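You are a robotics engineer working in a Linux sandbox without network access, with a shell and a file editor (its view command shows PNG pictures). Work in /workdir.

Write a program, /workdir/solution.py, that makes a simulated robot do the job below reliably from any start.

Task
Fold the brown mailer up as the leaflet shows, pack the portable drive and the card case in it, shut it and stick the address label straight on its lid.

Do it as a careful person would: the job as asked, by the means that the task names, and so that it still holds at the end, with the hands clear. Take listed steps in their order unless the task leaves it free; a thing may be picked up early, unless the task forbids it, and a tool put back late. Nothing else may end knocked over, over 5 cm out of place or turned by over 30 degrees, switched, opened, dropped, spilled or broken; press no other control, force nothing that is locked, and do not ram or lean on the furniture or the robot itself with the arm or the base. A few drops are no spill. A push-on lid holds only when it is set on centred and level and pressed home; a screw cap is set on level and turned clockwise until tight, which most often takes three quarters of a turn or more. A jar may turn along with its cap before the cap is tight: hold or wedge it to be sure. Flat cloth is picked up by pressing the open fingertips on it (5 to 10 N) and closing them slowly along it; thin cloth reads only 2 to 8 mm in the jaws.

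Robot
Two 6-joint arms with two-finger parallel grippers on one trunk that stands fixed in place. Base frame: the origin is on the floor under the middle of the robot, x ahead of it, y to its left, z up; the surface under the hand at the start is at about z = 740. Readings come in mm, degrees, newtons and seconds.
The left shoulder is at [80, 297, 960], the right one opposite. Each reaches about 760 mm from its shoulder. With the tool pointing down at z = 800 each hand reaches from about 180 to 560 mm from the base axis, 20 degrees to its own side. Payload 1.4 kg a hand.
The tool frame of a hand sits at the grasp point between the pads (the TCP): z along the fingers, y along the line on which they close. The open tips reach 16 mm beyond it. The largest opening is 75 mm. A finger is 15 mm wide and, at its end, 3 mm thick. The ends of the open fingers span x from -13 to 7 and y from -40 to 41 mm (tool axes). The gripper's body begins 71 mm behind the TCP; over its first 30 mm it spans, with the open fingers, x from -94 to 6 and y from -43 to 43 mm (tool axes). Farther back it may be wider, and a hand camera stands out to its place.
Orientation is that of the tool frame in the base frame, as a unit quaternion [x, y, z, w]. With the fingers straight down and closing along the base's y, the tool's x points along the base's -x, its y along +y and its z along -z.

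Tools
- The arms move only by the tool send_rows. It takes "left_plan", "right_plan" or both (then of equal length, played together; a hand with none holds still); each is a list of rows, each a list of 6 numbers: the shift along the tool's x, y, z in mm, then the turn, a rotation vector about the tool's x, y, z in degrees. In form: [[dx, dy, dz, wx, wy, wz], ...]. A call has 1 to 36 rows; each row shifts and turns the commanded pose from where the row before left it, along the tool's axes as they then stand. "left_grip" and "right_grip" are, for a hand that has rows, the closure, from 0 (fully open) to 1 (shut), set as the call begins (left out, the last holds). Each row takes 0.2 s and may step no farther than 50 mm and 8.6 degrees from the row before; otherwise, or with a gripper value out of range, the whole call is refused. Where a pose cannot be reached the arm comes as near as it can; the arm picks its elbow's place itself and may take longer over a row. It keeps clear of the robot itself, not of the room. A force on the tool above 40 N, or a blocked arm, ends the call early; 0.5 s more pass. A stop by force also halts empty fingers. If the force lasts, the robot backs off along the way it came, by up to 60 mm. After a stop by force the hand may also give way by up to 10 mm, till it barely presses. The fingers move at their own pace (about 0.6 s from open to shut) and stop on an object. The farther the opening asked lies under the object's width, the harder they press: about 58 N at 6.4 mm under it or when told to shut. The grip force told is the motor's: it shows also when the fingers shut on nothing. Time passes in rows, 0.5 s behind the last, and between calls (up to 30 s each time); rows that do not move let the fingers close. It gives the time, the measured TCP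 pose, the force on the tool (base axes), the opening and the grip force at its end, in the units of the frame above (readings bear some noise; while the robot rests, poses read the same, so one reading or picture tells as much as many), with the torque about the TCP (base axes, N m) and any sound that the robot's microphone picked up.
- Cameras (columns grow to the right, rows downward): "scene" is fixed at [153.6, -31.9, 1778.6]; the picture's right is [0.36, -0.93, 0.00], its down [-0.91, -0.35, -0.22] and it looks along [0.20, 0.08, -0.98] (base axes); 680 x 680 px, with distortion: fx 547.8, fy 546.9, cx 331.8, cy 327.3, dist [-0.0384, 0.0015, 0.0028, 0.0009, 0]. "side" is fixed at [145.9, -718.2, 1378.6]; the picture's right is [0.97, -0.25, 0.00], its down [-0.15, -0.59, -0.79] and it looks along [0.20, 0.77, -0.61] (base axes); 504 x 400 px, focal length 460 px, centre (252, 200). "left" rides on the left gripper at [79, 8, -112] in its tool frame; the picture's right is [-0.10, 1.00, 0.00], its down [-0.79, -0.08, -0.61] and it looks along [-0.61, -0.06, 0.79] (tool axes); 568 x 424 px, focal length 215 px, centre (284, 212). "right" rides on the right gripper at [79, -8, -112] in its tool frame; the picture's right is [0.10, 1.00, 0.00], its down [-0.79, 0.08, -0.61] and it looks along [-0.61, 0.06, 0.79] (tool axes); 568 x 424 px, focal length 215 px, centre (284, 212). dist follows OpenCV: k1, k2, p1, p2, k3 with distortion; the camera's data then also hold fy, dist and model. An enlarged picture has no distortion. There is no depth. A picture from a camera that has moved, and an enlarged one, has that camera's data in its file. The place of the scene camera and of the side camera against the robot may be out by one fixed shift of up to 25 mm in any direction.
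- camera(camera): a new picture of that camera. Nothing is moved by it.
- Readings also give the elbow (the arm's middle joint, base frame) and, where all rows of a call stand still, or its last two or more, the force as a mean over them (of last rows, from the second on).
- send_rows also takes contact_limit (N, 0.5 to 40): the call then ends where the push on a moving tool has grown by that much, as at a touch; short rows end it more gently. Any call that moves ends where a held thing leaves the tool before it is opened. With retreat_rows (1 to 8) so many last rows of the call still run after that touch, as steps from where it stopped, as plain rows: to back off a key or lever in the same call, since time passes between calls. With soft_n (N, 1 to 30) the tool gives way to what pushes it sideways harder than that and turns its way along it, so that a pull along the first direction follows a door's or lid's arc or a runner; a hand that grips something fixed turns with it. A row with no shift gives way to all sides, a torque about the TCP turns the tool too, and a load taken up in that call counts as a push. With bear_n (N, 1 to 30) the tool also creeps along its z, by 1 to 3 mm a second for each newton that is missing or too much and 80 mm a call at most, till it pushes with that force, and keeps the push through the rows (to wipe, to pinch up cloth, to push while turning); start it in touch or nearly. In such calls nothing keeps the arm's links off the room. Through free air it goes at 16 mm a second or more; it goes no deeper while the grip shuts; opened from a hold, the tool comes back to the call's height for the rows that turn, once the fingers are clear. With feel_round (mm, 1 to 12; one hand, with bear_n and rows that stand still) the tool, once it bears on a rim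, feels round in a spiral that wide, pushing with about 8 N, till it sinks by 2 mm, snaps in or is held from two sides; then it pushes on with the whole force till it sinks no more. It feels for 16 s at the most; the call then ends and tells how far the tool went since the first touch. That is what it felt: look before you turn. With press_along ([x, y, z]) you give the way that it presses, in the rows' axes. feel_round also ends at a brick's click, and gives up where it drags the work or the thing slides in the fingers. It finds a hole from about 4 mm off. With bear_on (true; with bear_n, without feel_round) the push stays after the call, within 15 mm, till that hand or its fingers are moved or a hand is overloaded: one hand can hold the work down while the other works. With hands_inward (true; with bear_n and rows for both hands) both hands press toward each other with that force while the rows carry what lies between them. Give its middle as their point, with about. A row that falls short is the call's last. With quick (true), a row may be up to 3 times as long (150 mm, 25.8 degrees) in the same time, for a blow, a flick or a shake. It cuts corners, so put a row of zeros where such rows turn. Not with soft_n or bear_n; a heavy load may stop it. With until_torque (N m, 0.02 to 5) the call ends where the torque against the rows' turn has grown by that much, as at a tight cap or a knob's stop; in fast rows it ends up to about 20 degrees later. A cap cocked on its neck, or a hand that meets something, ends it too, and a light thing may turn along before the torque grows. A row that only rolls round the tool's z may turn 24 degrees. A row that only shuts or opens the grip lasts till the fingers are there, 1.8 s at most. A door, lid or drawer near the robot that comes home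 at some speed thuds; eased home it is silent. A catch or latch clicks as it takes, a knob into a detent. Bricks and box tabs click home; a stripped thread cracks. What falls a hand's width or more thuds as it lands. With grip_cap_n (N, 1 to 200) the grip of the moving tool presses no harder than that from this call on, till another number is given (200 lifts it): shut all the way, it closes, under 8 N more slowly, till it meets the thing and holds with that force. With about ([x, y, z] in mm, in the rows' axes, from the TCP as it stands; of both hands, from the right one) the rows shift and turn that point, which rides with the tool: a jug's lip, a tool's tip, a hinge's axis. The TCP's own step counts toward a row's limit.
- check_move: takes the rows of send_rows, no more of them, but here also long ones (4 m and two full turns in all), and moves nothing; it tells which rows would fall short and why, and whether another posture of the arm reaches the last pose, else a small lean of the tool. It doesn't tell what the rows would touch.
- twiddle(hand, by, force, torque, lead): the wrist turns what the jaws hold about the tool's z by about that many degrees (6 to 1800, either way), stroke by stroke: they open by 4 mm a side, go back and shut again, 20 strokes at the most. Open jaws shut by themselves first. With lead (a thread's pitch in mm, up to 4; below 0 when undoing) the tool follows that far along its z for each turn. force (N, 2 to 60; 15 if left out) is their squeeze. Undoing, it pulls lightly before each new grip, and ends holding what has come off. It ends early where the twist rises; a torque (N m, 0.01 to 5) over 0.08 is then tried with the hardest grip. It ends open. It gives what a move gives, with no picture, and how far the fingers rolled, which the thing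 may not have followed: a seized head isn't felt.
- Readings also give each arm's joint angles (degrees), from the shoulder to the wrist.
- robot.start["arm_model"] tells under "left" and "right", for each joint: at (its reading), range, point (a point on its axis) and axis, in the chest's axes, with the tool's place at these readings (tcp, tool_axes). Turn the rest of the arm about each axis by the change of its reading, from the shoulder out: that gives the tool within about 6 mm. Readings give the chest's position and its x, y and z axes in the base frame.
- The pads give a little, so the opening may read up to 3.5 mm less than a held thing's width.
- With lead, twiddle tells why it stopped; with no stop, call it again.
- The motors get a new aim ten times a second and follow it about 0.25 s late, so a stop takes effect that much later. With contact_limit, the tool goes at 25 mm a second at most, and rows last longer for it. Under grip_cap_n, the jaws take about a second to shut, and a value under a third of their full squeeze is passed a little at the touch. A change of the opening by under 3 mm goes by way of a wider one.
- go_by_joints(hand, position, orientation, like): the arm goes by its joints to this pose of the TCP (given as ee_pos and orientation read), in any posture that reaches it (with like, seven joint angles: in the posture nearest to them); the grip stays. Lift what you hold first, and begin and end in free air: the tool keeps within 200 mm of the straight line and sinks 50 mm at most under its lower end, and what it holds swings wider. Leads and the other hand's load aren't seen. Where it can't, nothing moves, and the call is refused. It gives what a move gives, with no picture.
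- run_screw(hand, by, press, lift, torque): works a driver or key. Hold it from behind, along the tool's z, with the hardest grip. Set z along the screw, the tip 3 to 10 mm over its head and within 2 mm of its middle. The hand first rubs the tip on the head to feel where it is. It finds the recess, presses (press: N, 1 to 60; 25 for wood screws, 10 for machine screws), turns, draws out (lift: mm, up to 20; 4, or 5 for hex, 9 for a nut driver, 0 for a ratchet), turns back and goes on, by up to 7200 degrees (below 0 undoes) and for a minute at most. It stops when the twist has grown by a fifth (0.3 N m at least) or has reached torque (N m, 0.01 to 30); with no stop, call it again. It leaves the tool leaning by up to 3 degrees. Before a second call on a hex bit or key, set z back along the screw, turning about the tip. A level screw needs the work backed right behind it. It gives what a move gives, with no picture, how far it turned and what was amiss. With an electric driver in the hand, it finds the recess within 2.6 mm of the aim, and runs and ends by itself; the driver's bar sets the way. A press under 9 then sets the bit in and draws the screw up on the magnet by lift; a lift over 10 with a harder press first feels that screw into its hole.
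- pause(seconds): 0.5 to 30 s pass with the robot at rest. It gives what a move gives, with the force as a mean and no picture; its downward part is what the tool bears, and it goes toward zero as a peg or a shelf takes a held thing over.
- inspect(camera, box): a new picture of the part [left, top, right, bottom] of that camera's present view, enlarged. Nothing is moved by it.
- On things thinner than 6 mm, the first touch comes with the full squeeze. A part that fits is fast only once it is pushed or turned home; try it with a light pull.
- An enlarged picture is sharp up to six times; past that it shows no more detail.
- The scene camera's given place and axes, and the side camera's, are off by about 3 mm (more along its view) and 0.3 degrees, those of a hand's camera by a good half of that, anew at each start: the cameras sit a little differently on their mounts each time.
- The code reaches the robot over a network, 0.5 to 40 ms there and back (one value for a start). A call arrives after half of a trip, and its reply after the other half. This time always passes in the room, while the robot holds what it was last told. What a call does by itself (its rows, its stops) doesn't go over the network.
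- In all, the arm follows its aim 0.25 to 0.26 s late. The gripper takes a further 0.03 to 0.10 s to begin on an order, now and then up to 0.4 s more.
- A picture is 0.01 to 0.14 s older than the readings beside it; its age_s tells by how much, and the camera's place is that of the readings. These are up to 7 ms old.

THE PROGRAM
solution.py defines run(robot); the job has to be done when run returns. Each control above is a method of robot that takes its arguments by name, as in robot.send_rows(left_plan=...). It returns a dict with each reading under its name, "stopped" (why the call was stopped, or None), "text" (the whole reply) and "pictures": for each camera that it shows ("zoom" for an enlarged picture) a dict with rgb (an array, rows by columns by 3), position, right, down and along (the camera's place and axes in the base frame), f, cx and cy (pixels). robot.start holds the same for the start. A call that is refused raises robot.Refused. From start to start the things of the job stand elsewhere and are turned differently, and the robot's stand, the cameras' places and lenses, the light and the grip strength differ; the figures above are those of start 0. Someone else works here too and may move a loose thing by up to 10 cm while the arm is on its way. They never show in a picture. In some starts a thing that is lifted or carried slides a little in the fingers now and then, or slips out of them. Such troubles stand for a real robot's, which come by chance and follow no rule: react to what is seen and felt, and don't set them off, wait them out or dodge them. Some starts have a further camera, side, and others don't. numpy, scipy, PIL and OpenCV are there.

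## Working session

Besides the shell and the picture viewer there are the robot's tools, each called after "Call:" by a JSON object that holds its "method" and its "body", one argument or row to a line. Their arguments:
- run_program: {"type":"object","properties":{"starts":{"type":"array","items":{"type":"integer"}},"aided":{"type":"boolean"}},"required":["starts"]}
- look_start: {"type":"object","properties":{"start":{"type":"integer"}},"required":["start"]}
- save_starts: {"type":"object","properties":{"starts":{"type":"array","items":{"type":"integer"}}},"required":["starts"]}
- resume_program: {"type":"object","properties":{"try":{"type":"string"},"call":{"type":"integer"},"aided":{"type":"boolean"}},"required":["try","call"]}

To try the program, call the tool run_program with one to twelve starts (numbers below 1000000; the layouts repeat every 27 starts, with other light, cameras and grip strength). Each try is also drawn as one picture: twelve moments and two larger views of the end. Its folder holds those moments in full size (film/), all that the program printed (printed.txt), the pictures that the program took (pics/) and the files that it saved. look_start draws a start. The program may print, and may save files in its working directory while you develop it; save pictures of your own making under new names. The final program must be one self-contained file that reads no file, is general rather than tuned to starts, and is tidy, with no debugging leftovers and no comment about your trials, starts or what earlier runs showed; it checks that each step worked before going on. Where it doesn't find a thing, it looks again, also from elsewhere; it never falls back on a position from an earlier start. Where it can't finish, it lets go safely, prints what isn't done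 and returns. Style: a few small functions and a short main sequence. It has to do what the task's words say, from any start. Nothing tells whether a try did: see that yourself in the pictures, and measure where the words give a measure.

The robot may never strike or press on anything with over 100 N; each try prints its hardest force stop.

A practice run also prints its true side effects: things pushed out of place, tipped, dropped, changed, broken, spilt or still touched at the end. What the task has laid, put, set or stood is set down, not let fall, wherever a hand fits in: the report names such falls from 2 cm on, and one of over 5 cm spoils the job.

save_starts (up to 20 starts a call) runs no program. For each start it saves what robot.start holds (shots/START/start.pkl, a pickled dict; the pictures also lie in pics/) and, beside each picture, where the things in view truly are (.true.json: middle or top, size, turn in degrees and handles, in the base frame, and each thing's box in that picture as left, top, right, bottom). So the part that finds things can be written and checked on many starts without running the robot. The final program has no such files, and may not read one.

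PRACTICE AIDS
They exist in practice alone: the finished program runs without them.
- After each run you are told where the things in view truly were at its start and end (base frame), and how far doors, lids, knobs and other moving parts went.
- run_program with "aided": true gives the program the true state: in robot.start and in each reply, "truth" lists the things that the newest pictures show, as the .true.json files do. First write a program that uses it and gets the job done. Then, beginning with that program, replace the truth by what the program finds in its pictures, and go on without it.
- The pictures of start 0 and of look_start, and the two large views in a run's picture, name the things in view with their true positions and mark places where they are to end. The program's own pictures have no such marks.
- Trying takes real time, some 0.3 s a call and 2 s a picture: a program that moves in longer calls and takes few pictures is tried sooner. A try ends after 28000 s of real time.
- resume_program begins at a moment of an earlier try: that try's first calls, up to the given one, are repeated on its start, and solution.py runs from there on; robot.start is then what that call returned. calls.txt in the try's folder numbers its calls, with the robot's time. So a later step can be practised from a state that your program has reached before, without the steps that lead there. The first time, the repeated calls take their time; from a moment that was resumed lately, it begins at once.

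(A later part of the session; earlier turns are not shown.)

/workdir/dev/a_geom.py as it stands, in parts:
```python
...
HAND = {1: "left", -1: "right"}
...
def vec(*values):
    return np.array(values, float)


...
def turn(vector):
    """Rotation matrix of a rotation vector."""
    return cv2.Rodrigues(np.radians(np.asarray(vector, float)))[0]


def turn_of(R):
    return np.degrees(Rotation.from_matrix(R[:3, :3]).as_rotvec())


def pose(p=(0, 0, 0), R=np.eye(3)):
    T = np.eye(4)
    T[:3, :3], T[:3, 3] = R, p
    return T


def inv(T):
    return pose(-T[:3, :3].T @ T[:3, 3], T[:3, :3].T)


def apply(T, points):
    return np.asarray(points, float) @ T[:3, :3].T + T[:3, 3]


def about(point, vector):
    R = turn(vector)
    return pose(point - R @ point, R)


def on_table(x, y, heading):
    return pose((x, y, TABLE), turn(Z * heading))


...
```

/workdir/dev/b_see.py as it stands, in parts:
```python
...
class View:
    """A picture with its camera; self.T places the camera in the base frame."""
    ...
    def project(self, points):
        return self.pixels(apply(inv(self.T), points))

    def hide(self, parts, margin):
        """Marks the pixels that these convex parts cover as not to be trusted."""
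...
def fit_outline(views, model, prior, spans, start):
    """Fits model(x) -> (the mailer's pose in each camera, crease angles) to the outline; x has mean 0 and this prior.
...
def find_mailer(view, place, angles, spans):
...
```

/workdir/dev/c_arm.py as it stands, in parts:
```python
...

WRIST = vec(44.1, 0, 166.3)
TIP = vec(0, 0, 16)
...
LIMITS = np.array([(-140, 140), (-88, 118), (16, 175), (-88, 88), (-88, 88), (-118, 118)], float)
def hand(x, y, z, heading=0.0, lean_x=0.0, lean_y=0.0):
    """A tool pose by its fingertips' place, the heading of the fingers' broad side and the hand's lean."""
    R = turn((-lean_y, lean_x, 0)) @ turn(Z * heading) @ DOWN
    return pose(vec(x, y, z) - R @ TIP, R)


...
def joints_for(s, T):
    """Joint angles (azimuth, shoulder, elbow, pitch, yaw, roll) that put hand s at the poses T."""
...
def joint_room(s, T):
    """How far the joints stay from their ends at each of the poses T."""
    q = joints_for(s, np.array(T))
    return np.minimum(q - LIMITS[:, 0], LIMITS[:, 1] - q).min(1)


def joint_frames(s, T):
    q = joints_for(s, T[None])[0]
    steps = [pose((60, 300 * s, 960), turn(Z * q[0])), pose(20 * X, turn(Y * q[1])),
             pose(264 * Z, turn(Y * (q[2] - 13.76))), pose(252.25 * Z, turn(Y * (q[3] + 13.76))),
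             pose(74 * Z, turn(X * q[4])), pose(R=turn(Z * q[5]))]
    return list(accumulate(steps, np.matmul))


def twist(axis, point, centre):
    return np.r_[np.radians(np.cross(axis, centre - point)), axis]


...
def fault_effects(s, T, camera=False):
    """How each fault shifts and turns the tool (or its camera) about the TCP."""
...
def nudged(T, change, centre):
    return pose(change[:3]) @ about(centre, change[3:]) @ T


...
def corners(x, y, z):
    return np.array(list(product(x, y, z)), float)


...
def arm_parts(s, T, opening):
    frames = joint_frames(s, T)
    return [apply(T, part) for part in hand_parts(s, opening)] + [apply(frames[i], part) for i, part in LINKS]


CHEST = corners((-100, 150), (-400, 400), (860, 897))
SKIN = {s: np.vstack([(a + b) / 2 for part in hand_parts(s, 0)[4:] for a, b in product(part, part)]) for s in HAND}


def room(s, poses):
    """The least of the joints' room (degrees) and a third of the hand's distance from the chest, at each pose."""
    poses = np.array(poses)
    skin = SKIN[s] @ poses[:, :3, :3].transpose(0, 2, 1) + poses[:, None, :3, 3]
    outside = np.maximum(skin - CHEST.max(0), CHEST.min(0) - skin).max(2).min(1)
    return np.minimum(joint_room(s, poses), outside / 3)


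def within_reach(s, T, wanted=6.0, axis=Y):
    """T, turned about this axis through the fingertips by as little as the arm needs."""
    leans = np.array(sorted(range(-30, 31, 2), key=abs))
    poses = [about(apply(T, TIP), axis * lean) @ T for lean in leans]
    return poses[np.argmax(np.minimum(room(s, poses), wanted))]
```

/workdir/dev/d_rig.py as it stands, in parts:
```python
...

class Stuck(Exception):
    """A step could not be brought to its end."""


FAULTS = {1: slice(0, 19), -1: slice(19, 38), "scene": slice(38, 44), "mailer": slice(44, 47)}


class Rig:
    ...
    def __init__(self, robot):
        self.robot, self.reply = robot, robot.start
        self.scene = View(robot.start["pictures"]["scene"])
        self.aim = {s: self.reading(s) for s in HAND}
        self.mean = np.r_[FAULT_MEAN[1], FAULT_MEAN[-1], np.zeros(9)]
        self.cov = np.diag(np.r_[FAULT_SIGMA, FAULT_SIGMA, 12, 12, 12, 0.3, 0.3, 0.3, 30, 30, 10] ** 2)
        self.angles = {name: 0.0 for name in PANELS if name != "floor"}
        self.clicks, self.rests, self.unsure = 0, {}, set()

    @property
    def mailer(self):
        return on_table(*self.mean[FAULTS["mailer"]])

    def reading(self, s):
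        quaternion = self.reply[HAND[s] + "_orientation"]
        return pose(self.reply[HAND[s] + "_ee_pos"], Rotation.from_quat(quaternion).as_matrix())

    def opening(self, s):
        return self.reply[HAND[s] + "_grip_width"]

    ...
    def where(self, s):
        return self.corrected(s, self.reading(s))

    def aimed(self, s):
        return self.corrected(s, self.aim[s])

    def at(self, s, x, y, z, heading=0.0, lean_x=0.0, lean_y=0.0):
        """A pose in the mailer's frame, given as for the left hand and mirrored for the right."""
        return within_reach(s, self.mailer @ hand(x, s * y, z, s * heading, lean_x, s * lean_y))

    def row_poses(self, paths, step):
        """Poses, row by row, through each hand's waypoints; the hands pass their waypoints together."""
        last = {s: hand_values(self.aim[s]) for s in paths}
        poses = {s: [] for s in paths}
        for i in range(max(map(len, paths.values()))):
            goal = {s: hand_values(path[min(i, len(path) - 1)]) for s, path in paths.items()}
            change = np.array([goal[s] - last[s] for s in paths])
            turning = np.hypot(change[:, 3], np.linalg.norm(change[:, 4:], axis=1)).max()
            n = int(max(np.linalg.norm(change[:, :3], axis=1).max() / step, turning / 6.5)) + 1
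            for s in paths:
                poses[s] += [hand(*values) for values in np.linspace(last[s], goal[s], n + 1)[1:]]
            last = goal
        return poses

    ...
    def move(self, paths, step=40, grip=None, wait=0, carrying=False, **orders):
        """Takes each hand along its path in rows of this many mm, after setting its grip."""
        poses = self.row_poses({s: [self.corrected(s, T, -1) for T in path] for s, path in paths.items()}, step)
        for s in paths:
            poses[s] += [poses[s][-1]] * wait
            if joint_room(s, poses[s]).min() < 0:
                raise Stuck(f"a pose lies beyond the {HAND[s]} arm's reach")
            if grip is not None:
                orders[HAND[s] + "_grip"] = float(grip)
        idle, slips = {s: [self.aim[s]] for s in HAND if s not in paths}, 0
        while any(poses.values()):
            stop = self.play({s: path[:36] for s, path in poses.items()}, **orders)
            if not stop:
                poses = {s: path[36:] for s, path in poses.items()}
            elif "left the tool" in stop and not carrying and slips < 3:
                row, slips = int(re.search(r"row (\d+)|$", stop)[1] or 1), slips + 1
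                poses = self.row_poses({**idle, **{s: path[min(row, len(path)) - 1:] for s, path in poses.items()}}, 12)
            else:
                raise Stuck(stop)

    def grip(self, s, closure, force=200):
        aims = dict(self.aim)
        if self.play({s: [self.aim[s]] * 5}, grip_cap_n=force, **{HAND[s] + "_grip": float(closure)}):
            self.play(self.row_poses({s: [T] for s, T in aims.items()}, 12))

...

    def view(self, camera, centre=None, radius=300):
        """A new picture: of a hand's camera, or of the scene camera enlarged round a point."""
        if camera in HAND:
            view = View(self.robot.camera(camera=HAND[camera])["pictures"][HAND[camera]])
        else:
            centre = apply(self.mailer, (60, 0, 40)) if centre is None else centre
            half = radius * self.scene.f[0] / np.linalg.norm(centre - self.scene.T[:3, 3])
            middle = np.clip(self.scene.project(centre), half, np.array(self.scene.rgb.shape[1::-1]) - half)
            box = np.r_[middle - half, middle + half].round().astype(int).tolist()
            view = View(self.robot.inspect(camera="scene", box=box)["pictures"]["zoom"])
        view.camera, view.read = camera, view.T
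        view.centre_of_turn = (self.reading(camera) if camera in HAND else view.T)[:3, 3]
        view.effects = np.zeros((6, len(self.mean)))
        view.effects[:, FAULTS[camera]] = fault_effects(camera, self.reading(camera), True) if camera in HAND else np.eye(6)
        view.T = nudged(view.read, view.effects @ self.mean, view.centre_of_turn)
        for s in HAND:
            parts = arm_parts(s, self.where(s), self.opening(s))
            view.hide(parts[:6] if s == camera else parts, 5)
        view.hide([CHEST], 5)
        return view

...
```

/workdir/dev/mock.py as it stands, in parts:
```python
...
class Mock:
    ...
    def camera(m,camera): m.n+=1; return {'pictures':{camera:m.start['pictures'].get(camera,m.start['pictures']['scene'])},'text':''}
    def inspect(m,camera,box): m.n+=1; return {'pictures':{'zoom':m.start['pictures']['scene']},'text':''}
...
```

```bash
cd /workdir; cp -r dev /workdir/dev_ctx8; grep -h "scooped\|over \|narrowed" runs/067_start10/printed.txt | cut -c1-220; grep -h "look\| be[12] \| fe[12] \| back \| front " runs/058_start10/printed.txt | cut -c1-200; grep -h "flap q\|wing1 q\|wing-1 q\|wings q\|pinched\|squeezed" runs/073_start10/printed.txt | cut -c1-230
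python3 - <<'E'
import re
s=open('dev/c_arm.py').read()
a=s.index('def joint_frames'); b=s.index('def twist')
s=s[:a]+'''def frames_of(s, q):
    steps = [pose((60, 300 * s, 960), turn(Z * q[0])), pose(20 * X, turn(Y * q[1])),
             pose(264 * Z, turn(Y * (q[2] - 13.76))), pose(252.25 * Z, turn(Y * (q[3] + 13.76))),
             pose(74 * Z, turn(X * q[4])), pose(R=turn(Z * q[5]))]
    return list(accumulate(steps, np.matmul))


def joint_frames(s, T):
    return frames_of(s, joints_for(s, T[None])[0])


def feasible(s, T):
    """T, or where a joint is at its end, the pose that turns about the fingertips as that joint demands."""
    tip = apply(T, TIP)
    for _ in range(40):
        if joint_room(s, [T])[0] >= 0:
            return T
        q = np.clip(joints_for(s, T[None])[0], LIMITS[:, 0] + 0.3, LIMITS[:, 1] - 0.3)
        T = frames_of(s, q)[-1] @ pose(WRIST)
        short = tip - apply(T, TIP)
        T = pose(short) @ about(apply(T, TIP), 0.1 * np.cross(T[:3, 2], short) * (q[2] < 17)) @ T
    raise Stuck(f"a pose lies beyond the {HAND[s]} arm's reach")


'''+s[b:]
a=s.index('CHEST = corners')
s=s[:a]+'''CHEST = corners((-100, 150), (-400, 400), (860, 897))


def room(s, poses):
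    """The least of the joints' room (degrees) and a third of the arm's distance from the chest, at each pose."""
    gaps = []
    for T in poses:
        parts = np.array(arm_parts(s, T, 0)[4:])[[0, 1, 2, 3, 5, 6, 7]]
        skin = (parts[:, None] + parts[:, :, None]) / 2
        gaps.append(np.maximum(skin - CHEST.max(0), CHEST.min(0) - skin).max(-1).min())
    return np.minimum(joint_room(s, poses), np.array(gaps) / 3)


def roomiest(s, options, poses_of, wanted=6.0):
    """The first option whose poses all leave the arm the room wanted, else the one that leaves it most."""
    rooms = []
    for option in options:
        rooms.append(room(s, poses_of(option)).min())
        if rooms[-1] >= wanted:
            break
    return options[np.argmax(rooms)]


def within_reach(s, T, axis=Y, wanted=6.0):
    """T, turned about this axis through the fingertips by as little as the arm needs."""
    poses = [about(apply(T, TIP), axis * lean) @ T for lean in sorted(range(-30, 31, 2), key=abs)]
    return roomiest(s, poses, lambda option: [option], wanted)
'''
s=s.replace('''WRIST = vec''','''class Stuck(Exception):
    """A step could not be brought to its end."""


WRIST = vec''',1)
open('dev/c_arm.py','w').write(s)

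s=open('dev/d_rig.py').read()
s=s.replace('''class Stuck(Exception):
    """A step could not be brought to its end."""


''','')
s=s.replace('''        self.clicks, self.rests, self.unsure = 0, {}, set()
''','''        self.clicks, self.rests, self.unsure, self.places = 0, {}, set(), {}
''')
s=s.replace('''        return within_reach(s, self.mailer @ hand(x, s * y, z, s * heading, lean_x, s * lean_y))''','''        return within_reach(s, self.mailer @ hand(x, s * y, z, s * heading, lean_x, s * lean_y), self.mailer[:3, 1])''')
s=s.replace('''                poses[s] += [hand(*values) for values in np.linspace(last[s], goal[s], n + 1)[1:]]''','''                poses[s] += [feasible(s, hand(*values)) for values in np.linspace(last[s], goal[s], n + 1)[1:]]''')
s=s.replace('''            if joint_room(s, poses[s]).min() < 0:
                raise Stuck(f"a pose lies beyond the {HAND[s]} arm's reach")
''','')
s=s.replace('''    def grip(self''','''    def reach(self, s, T, **options):
        """Moves to T in free air, and makes up for what the joints' friction leaves."""
        self.move({s: [T]}, **options)
        for _ in range(2):
            short = apply(T, TIP) - apply(self.where(s), TIP)
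            if np.linalg.norm(short) > 2:
                self.move({s: [pose(0.8 * short) @ self.aimed(s)]}, step=3, carrying=options.get("carrying", False))

    def grip(self''')
a=s.index('    def view(self')
s=s[:a]+'''    def view(self, camera, centre=None, radius=None):
        """A new picture of a hand's camera or of the scene camera, which may be enlarged round a point."""
        name = HAND.get(camera, camera)
        if radius and camera == "scene":
            half = radius * self.scene.f[0] / np.linalg.norm(centre - self.scene.T[:3, 3])
            middle = np.clip(self.scene.project(centre), half, np.array(self.scene.rgb.shape[1::-1]) - half)
            box = np.r_[middle - half, middle + half].round().astype(int).tolist()
            view = View(self.robot.inspect(camera=name, box=box)["pictures"]["zoom"])
        else:
            view = View(self.robot.camera(camera=name)["pictures"][name])
        view.camera, view.read = camera, view.T
        view.pivot = (self.reading(camera) if camera in HAND else view.T)[:3, 3]
        view.effects = np.zeros((6, len(self.mean)))
        view.effects[:, FAULTS[camera]] = fault_effects(camera, self.reading(camera), True) if camera in HAND else np.eye(6)
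        view.T = nudged(view.read, view.effects @ self.mean, view.pivot)
        for s in HAND:
            parts = arm_parts(s, self.where(s), self.opening(s))
            view.hide(parts[:6] if s == camera else parts, 5)
        view.hide([CHEST], 5)
        return view

    def first_guess(self, views, angles):
        """Searches each view for the mailer. Returns the shifts of the cameras and of the mailer that explain it."""
        believed = self.mean[FAULTS["mailer"]]
        found = [find_mailer(view, believed, angles, (120, 120, 20)) for view in views]
        best = max(zip(found, views), key=lambda f: f[0][0] + 0.2 * (f[1].camera == "scene"))[0][1]
        shifts = []
        for view, (share, place) in zip(views, found):
            D = on_table(*best) @ inv(on_table(*place)) if share > 0.3 else np.eye(4)
            shifts += [apply(D, view.pivot) - view.pivot, turn_of(D)]
        return np.concatenate(shifts + [best - believed])

    def fit(self, views, guesses, moved):
        """The best fit among the guesses: the share of the outline found, the new belief and the crease angles."""
        cov = self.cov.copy()
        cov[FAULTS["mailer"], FAULTS["mailer"]] += np.diag([moved, moved, moved / 3]) ** 2
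        H = np.vstack([view.effects for view in views] + [np.eye(len(cov))[FAULTS["mailer"]]])
        play = [vec(0.8, 0.8, 0.8, 0.35, 0.35, 0.25) * (1 if view.camera in HAND else 0.05) for view in views]
        spread = H @ cov @ H.T + np.diag(np.r_[np.concatenate(play), 0, 0, 0] ** 2)
        bent = [12.0 if any(name in guess for guess in guesses) else 1.0 for name in self.angles]
        prior, gain = block_diag(spread, np.diag(bent) ** 2), cov @ H.T @ np.linalg.inv(spread)
        expected, n = H @ self.mean, len(H)
        start, fits = np.zeros(len(prior)), []
        if moved >= FAR:
            start[:n] = self.first_guess(views, {**self.angles, **guesses[0]})
        for guess in guesses:
            angles = {**self.angles, **guess}

            def model(x):
                z = expected + x[:n]
                places = [inv(nudged(v.read, z[6 * i:6 * i + 6], v.pivot)) @ on_table(*z[-3:]) for i, v in enumerate(views)]
                return places, {name: angle + change for (name, angle), change in zip(angles.items(), x[n:])}

            x, left, share = fit_outline(views, model, prior, (20, 12, 7, 4, 2.5, 2), start)
            fits.append((share, self.mean + gain @ x[:n], cov - gain @ (spread - left[:n, :n]) @ gain.T, model(x)[1]))
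        return max(fits, key=lambda fit: fit[0])

    def look(self, cameras, *guesses, moved=3.0):
        """Fits the mailer to new pictures. It may have moved by so much, and the creases that the guesses name
        may be far off their last angles. Tells whether it was found."""
        centre = apply(self.mailer, (np.interp(self.angles["back"], (0, 90), (90, 20)), 0, 40))
        views = [self.view(camera, centre, 320) for camera in cameras]
        fits = [self.fit(views, guesses or [{}], moved)]
        if fits[0][0] < 0.6 and moved < FAR:
            share, *belief = self.fit(views, guesses or [{}], FAR)
            fits.append((share - 0.08, *belief))
        share, *belief = max(fits, key=lambda fit: fit[0])
        if share > 0.45:
            self.mean, self.cov, self.angles = belief
        self.views, self.share = views, share
        return share > 0.45
'''
s=s.replace('''"mailer": slice(44, 47)}
''','''"mailer": slice(44, 47)}
FAR = 50.0
''')
open('dev/d_rig.py','w').write(s)
E
grep -n "within_reach" dev/[a-h]_*.py
```

```text
245 scooped [ -2 230  94   0 -20  14] F[ 0  0 -1]  box 406 -61 -5 err -2 -2 0 tL=88 iL=92 tR=5 iR=17
262 over [ 29  89  66   0 -46  30] F[ 0 -1  4]  box 406 -61 -5 err -2 -2 0 feR=90 beR=90 oR=90 tR=34 iR=45
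264 narrowed [ 30  89  69   0 -46  30] F[0 0 4]  box 406 -61 -5 err -2 -2 0 tR=40 iR=43
95 back q0.91 box 405 -59 -4 err -1 0 0 front=25/? back=86/? lid=8/? wL=3 beR=-2/-6
CK back 95
101 be1 q0.88 box 404 -59 -4 err -2 -0 0 front=25/? back=82/? lid=8/? beL=82 wL=3 beR=-2/-6
CK be1 101
116 be2 q0.86 box 404 -59 -4 err -3 -0 0 front=25/? back=80/? lid=8/? beL=82 wL=3 beR=84/80
CK be2 116
124 front q0.85 box 408 -59 -3 err -1 0 -0 front=87 back=80/? lid=7 feL=-0/-10 beL=82 wL=3 feR=0/-10 beR=84/80
CK front 124
130 fe2 q0.75 box 407 -59 -3 err -2 -0 -0 front=82/? back=80/? lid=8/? feL=-0/-10 beL=82 feR=80 beR=84/80
CK fe2 130
146 fe1 q0.79 box 408 -60 -3 err -2 -1 1 front=82/? back=80/? lid=7/? feL=77/83 beL=82 wL=3 feR=80 beR=84/80
CK fe1 146
360 pinched 2.3 [ 62  50 210 -91  -2  42] F[ 2 -1  3]  box 410 -60 -4 err -2 -0 0 
367 flap q0.77 box 411 -62 -4 err -2 0 0 front=85 back=84 flap=58 feL=90 beL=89/? oL=89/? tL=88/? iL=91 feR=90 beR=90 oR=90 tR=91 iR=89
377 squeezed 7.4 [ 71  62 121 -86   4  62] F[-4  2  0]  box 411 -62 -4 err -2 0 0 lid=-5 wL=171
382 wing1 q0.78 box 411 -61 -4 err -2 1 0 front=85 back=86 lid=-3 flap=58/? feL=90 beL=89/? wL=93/? oL=90/? tL=88 iL=91 feR=90 beR=90 oR=90 tR=91 iR=89
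404 squeezed 7.8 [ 69  67 122 -85   4  62] F[-2  0 -1]  box 411 -61 -4 err -3 1 3 wR=169
409 wing-1 q0.82 box 412 -61 -6 err -2 1 1 front=85 back=86 lid=-5/? flap=57/? feL=90 beL=90 wL=93/? oL=90 tL=88 iL=91 feR=90 beR=89/? wR=100/? oR=90 tR=90 iR=89
415 wings q0.77 box 412 -61 -7 err -2 1 0 front=86/? back=87/? lid=-4/? flap=55/? feL=90 beL=90 wL=93/100 oL=90 tL=88 iL=91 feR=90 beR=89/? wR=102 oR=90 tR=90 iR=89
dev/c_arm.py:153:def within_reach(s, T, axis=Y, wanted=6.0):
dev/d_rig.py:47:        return within_reach(s, self.mailer @ hand(x, s * y, z, s * heading, lean_x, s * lean_y), self.mailer[:3, 1])
dev/g_lid.py:44:        T = within_reach(s, lid @ beside_card(s, tip, -28) @ pose(-TIP), 12, Z)
```

```bash
cd /workdir; ls; wc -l dev/*.py
```

```text
build.py
cal.pkl
dev
dev_ctx8
geo.py
leaf.pkl
m.png
m2.png
mont.py
p.sh
pics
rect.py
runs
shots
show.py
solution.py
start0
t.py
t2.py
t3.py
tab.py
v.py
   168 dev/a_geom.py
   175 dev/b_see.py
   156 dev/c_arm.py
   201 dev/d_rig.py
    93 dev/design.py
    35 dev/dry.py
    11 dev/e1.py
    22 dev/e2.py
    34 dev/e3.py
    15 dev/e3b.py
    23 dev/e4.py
    21 dev/e5.py
    23 dev/e6.py
   185 dev/f_fold.py
    73 dev/g_lid.py
    20 dev/l1.py
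    18 dev/l2.py
    23 dev/l3.py
    11 dev/lab.py
    70 dev/lib0.py
    41 dev/mock.py
     8 dev/reach.py
    21 dev/stages.py
    34 dev/util.py
    21 dev/x1.py
    23 dev/x2.py
    23 dev/x3.py
    15 dev/x4.py
    35 dev/x5.py
    52 dev/x6.py
    34 dev/x7.py
    16 dev/x8.py
     8 dev/x9.py
    14 dev/y1.py
    26 dev/y2.py
    22 dev/y3.py
    19 dev/y4.py
    18 dev/y5.py
    17 dev/y6.py
    27 dev/z1.py
    17 dev/z2.py
    83 dev/z_dev.py
  1951 total
```

```bash
cd /workdir; cat dev/a_geom.py dev/b_see.py
```

```text
"""Folds a roll-end mailer, packs it, shuts it and labels it. Units: mm, degrees, newtons."""
import re
from itertools import accumulate, product

import cv2
import numpy as np
from scipy.linalg import block_diag
from scipy.spatial.transform import Rotation

# ---------------------------------------------------------------- frames

X, Y, Z = np.eye(3)
TABLE = 740.0
SIDE = {"left": 1, "right": -1}
HAND = {1: "left", -1: "right"}
DOWN = np.diag([-1.0, 1.0, -1.0])


def vec(*values):
    return np.array(values, float)


def unit(v):
    return v / np.maximum(np.linalg.norm(v, axis=-1, keepdims=True), 1e-9)


def sind(a):
    return np.sin(np.radians(a))


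def cosd(a):
    return np.cos(np.radians(a))


def wrap(a, period=360.0):
    return (a + period / 2) % period - period / 2


def turn(vector):
    """Rotation matrix of a rotation vector."""
    return cv2.Rodrigues(np.radians(np.asarray(vector, float)))[0]


def turn_of(R):
    return np.degrees(Rotation.from_matrix(R[:3, :3]).as_rotvec())


def pose(p=(0, 0, 0), R=np.eye(3)):
    T = np.eye(4)
    T[:3, :3], T[:3, 3] = R, p
    return T


def inv(T):
    return pose(-T[:3, :3].T @ T[:3, 3], T[:3, :3].T)


def apply(T, points):
    return np.asarray(points, float) @ T[:3, :3].T + T[:3, 3]


def about(point, vector):
    R = turn(vector)
    return pose(point - R @ point, R)


def on_table(x, y, heading):
    return pose((x, y, TABLE), turn(Z * heading))


def heading_of(T):
    return np.degrees(np.arctan2(T[1, 0], T[0, 0]))


# ---------------------------------------------------------------- the mailer's pattern
# Mailer frame: origin under the middle of the floor, x toward the lid, y to the left, z up.

HALF = 1.25
DEPTH, WIDTH, HEIGHT = 61.5, 98.3, 63.0
EAR, WING, LID = 95.0, 87.2, 120.0


def mirrored(half):
    return half + [(x, -y) for x, y in half[::-1]]


def pattern():
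    """Each panel's parent, a point on its crease, the crease's axis and its outline when flat."""
    panels = {
        "floor": (None, (0, 0), X, mirrored([(-DEPTH, WIDTH), (DEPTH, WIDTH)])),
        "front": ("floor", (-DEPTH, 0), Y,
                  mirrored([(-113, 0.1), (-116, 7.5), (-123.7, 10.5), (-123.7, EAR), (-DEPTH, EAR)])),
        "back": ("floor", (DEPTH, 0), -Y, mirrored([(DEPTH, EAR), (124.6, EAR)])),
        "lid": ("back", (124.6, 0), -Y, mirrored([(124.6, WING), (244.6, WING)])),
        "flap": ("lid", (244.6, 0), -Y,
                 mirrored([(244.6, 83), (279, 83), (287.5, 81.3), (294.6, 76.6), (299.3, 69.4), (301, 61)])),
    }
    ear = [(64.5, EAR), (64.5, 147.5), (68.3, 151.5), (106, 151.5), (119.5, 126), (121.7, EAR)]
    wing = [(127.5, WING), (128.6, 95), (133, 104.5), (140, 114), (150, 123), (162, 131.5), (178, 141.2),
            (218.6, 141.2), (238, WING)]

    def strip(*half):
        return list(half) + [(-x, y) for x, y in half[::-1]]

    sided = {
        "front ear": ("front", EAR, [(-x, y) for x, y in ear]),
        "back ear": ("back", EAR, ear),
        "wing": ("lid", WING, wing),
        "outer": ("floor", WIDTH, strip((61, WIDTH), (62.7, 104), (62.7, 161.3))),
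        "top": ("outer", 161.3, strip((58.5, 161.3), (58.3, 168))),
        "inner": ("top", 168, strip((58.3, 168), (55.3, 228.3), (44, 228.3), (42, 231.5), (22, 231.5), (20, 228.3))),
    }
    for s in (1, -1):
        for name, (parent, crease, outline) in sided.items():
            panels[name, s] = (parent if parent in panels else (parent, s), (0, s * crease), s * X,
                               [(x, s * y) for x, y in outline])
    return {name: (parent, vec(*crease, HALF), axis, np.array([(x, y, HALF) for x, y in outline]))
            for name, (parent, crease, axis, outline) in panels.items()}


PANELS = pattern()


def folded(angles):
    """Pose of each panel in the mailer frame for these crease angles."""
    poses = {None: np.eye(4)}
    for name, (parent, crease, axis, _) in PANELS.items():
        poses[name] = poses[parent] @ about(crease, axis * angles.get(name, 0.0))
    return poses


def inside(outline, points):
    a, b = outline[:, None, :2], np.roll(outline, 1, 0)[:, None, :2]
    x, y = points[:, 0], points[:, 1]
    spans = (a[..., 1] > y) != (b[..., 1] > y)
    cut = a[..., 0] + (y - a[..., 1]) * (b[..., 0] - a[..., 0]) / (b[..., 1] - a[..., 1] + 1e-12)
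    return (spans & (x < cut)).sum(0) % 2 == 1


def rim_samples(outline, spacing=5.0):
    """Points along an outline, and the outward direction at each."""
    ahead = np.roll(outline, -1, 0)
    sense = np.sign(np.cross(outline, ahead)[:, 2].sum())
    points, outward = [], []
    for a, b in zip(outline, ahead):
        n = int(np.linalg.norm(b - a) / spacing)
        points += [a + (b - a) * (i + 0.5) / n for i in range(n)]
        outward += [sense * np.cross(unit(b - a), Z)] * n
    return np.array(points), np.array(outward)


RIMS = {name: rim_samples(panel[3]) for name, panel in PANELS.items()}


def covered(poses, eye, points, before=np.inf, skip=None):
    """Which rays from the eye through the points meet a panel (with before: that far ahead of the point)."""
    hit = np.zeros(len(points), bool)
    reach = np.linalg.norm(points - eye, axis=1)
    for name, panel in PANELS.items():
        if name != skip:
            T = inv(poses[name])
            e, p = apply(T, eye), apply(T, points)
            t = (HALF - e[2]) / (p[:, 2] - e[2] + 1e-9)
            near = (t > 0) & (((1 - t) * reach > before) | np.isinf(before))
            hit |= near & inside(panel[3], e + t[:, None] * (p - e))
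    return hit


# ---------------------------------------------------------------- pictures

# A tint: the weights of the logarithms of red, green and blue, and a faint and a clear contrast in that sum.
CARD, PAPER = ((1, 0, -1), 0.1, 0.4), ((1.5, 0, -0.5), 0.0, 0.4)
THINGS = {"drive": ((92, 54, 2, 17), ((-1, 0, 1), 0.25, 0.75)),
          "card case": ((72, 46, 2, 16), ((0.5, 0.5, -1), 0.4, 0.9)),
          "label": ((90, 70, 75, 75), ((0, 0.5, 0.5), 0.3, 1.1))}
LEAFLET = 208.5


class View:
    """A picture with its camera; self.T places the camera in the base frame."""

    def __init__(self, picture):
        self.rgb = picture["rgb"]
        axes = np.stack([picture["right"], picture["down"], picture["along"]], 1)
        self.T = pose(picture["position"], Rotation.from_matrix(axes).as_matrix())
        self.f = vec(picture["f"], picture.get("fy", picture["f"]))
        self.centre = vec(picture["cx"], picture["cy"]) - 0.5
        self.dist = picture.get("dist", np.zeros(5))
        self.log = np.log(cv2.GaussianBlur(self.rgb.astype(np.float32), (0, 0), 0.7) + 6)
        self.warmth = self.log[..., 0] - self.log[..., 2]
        self.clear = np.ones(self.rgb.shape[:2], np.float32)

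    def pixels(self, seen):
        """Pixels of points given in the camera's own frame."""
        x, y = (seen[..., i] / np.maximum(seen[..., 2], 1.0) for i in (0, 1))
        k1, k2, p1, p2, k3 = self.dist
        r = np.minimum(x * x + y * y, 2.0)
        gain = 1 + k1 * r + k2 * r ** 2 + k3 * r ** 3
        bent = [x * gain + 2 * p1 * x * y + p2 * (r + 2 * x * x), y * gain + p1 * (r + 2 * y * y) + 2 * p2 * x * y]
        return np.stack(bent, -1) * self.f + self.centre

    def project(self, points):
        return self.pixels(apply(inv(self.T), points))

    def hide(self, parts, margin):
        """Marks the pixels that these convex parts cover as not to be trusted."""
        for part in parts:
            seen = apply(inv(self.T), part)
            if (seen[:, 2] > 20).sum() > 2:
                hull = cv2.convexHull(np.clip(self.pixels(seen[seen[:, 2] > 20]), -5e3, 5e3).astype(np.int32))
                cv2.fillConvexPoly(self.clear, hull, 0)
                cv2.polylines(self.clear, [hull], True, 0, 2 * margin)

    def sample(self, image, pixels):
        grid = np.clip(pixels, -1e4, 1e4).astype(np.float32)
        return cv2.remap(image, grid[..., 0], grid[..., 1], cv2.INTER_LINEAR, borderValue=0)


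def outline_points(angles, eye):
    """The points of the mailer's outline as seen from the eye: (panel, points when flat, outward directions)."""
    poses, parts = folded(angles), []
    for name, (points, outward) in RIMS.items():
        T = poses[name]
        rays = unit(points - apply(inv(T), eye))
        across = unit(np.cross(rays, np.cross(Z, outward)))
        across *= np.sign(np.sum(across * outward, 1))[:, None]
        edge = points + HALF * np.sign(across[:, 2:]) * Z
        free = ~covered(poses, eye, apply(T, edge + 4 * across))
        free &= covered(poses, eye, apply(T, edge - 4 * across))
        if free.any():
            parts.append((name, edge[free], across[free]))
    return parts


def place_parts(parts, angles, offset=0.0):
    poses = folded(angles)
    return np.vstack([apply(poses[name], edge + offset * across) for name, edge, across in parts])


def find_edges(view, at, normal, span):
    """Along each normal: how far off the step from card to no card lies, and whether there is one."""
    steps = np.arange(-span - 2, span + 2.01, 0.5)
    line = at[:, None] + steps[:, None] * normal[:, None]
    profile = view.sample(view.warmth, line)
    drop = profile[:, :-8] - profile[:, 8:]
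    drop[(drop > 1.3)] = 0
    best = np.argmax(drop * (1 - 0.3 * np.abs(steps[4:-4]) / span), 1)
    rows = np.arange(len(at))[:, None]
    window = profile[rows, best[:, None] + np.arange(9)]
    slope = np.maximum(window[:, :-1] - window[:, 1:], 0) ** 2 + 1e-12
    shift = steps[best] + 0.25 + 0.5 * (slope @ np.arange(8)) / slope.sum(1)
    visible = view.sample(view.clear, line).min(1) > 0.99
    return shift, visible & (drop[rows[:, 0], best] > 0.2), visible


def fit_outline(views, model, prior, spans, start):
    """Fits model(x) -> (the mailer's pose in each camera, crease angles) to the outline; x has mean 0 and this prior.

    Returns x, its covariance and the share of the outline in view that was found where the model has it."""
    x, firmness = np.array(start, float), np.linalg.inv(prior)
    for span in spans:
        places, angles = model(x)
        matches, in_view = [], 0
        for view, T in zip(views, places):
            parts = outline_points(angles, inv(T)[:3, 3])
            at = view.pixels(apply(T, place_parts(parts, angles)))
            normal = unit(view.pixels(apply(T, place_parts(parts, angles, 1.0))) - at)
            shift, good, visible = find_edges(view, at, normal, span)
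            matches.append((view, parts, good, normal, np.sum(at * normal, 1) + shift))
            in_view += visible.sum()

        def misses(y):
            places, angles = model(y)
            return np.concatenate([(np.sum(v.pixels(apply(T, place_parts(parts, angles))) * normal, 1) - aim)[good]
                                   for (v, parts, good, normal, aim), T in zip(matches, places)])

        miss = misses(x)
        J = np.stack([(misses(x + 0.1 * d) - miss) / 0.1 for d in np.eye(len(x))], 1)
        step = np.zeros(len(x))
        for scale in (span / 2, span / 3, span / 4, span / 4):
            weight = 0.5 / (1 + ((miss + J @ step) / scale) ** 2) ** 2
            information = J.T @ (weight[:, None] * J) + firmness
            step = -np.linalg.solve(information, J.T @ (weight * miss) + firmness @ x)
        x = x + step
    return x, np.linalg.inv(information), np.sum(np.abs(miss + J @ step) < 1.2) / max(in_view, 20)


def search(view, tint, inner, outer, centre, spans, steps):
    """Tries a shape at all places (x, y, heading) of a grid. Returns the share of its outline that shows
    its colour at the inner points and not at the outer ones, and the place where that share is greatest."""
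    weights, faint, clear = tint
    image = view.log @ np.float32(weights)
    xs, ys, headings = (c + np.arange(-(span // step), span // step + 1) * step
                        for c, span, step in zip(centre, spans, steps))
    places, found = corners(xs, ys, [TABLE]), []
    for heading in headings:
        a, b = (view.project(places[:, None] + points @ turn(Z * heading).T) for points in (inner, outer))
        trust = view.sample(view.clear, a) * view.sample(view.clear, b)
        contrast = np.clip((view.sample(image, a) - view.sample(image, b) - faint) / (clear - faint), -0.3, 1.3)
        share = np.sum(trust * np.tanh(1.5 * contrast), 1) / np.maximum(trust.sum(1), 0.6 * len(inner))
        found.append((share.max(), (*places[share.argmax(), :2], heading)))
    return max(found)


def find_mailer(view, place, angles, spans):
    for margin, steps in ((11, (12, 12, 4)), (5, (4, 4, 1.5))):
        parts = outline_points(angles, apply(inv(on_table(*place)), view.T[:3, 3]))
        if not parts:
            return 0.0, place
        inner, outer = (place_parts(parts, angles, offset)[::3] for offset in (-margin, margin))
        share, place = search(view, CARD, inner, outer, place, spans, steps)
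        spans = np.multiply(steps, 1.5)
    return share, vec(*place)


def block_outline(size, eye, margin):
    """Points just inside and just outside the outline of a block (length, width, bottom, top) seen from the eye."""
    inner, outer = [], []
    for axis, sign, along in product((0, 1), (1, -1), np.linspace(-0.36, 0.36, 7)):
        out, edge = np.eye(3)[axis] * sign, np.eye(3)[1 - axis] * along * size[1 - axis]
        edge = edge + out * size[axis] / 2 + Z * (size[2] if eye @ out > size[axis] / 2 else size[3])
        inner.append(edge - min(margin, 4) * out)
        outer.append(edge + margin * out)
    return np.array(inner), np.array(outer)


def find_block(view, thing, place, spans):
    size, tint = THINGS[thing]
    for margin, steps in ((9, (6, 6, 12)), (4, (2, 2, 3)), (2.5, (0.7, 0.7, 1))):
        eye = apply(inv(on_table(*place)), view.T[:3, 3])
        flat = size if margin < 9 else (*size[:2], np.mean(size[2:]), np.mean(size[2:]))
        share, place = search(view, tint, *block_outline(flat, eye, margin), place, spans, steps)
        spans = np.multiply(steps, 2)
    return share, vec(*place)


def find_leaflet(view):
    """The middle of the foot of the leaflet, which leans at the back of the bench."""
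    up = vec(sind(14), 0, cosd(14))
    edge = [(y * Y, up) for y in np.linspace(-200, 200, 24)]
    edge += [(LEAFLET * s * Y + h * up, -s * Y) for s in HAND for h in np.linspace(10, 200, 12)]
    edge, inward = np.array(edge).transpose(1, 0, 2)
    return search(view, PAPER, edge + 5 * inward, edge - 5 * inward, (700, -100, 0), (170, 190, 0), (3, 3, 1))
```

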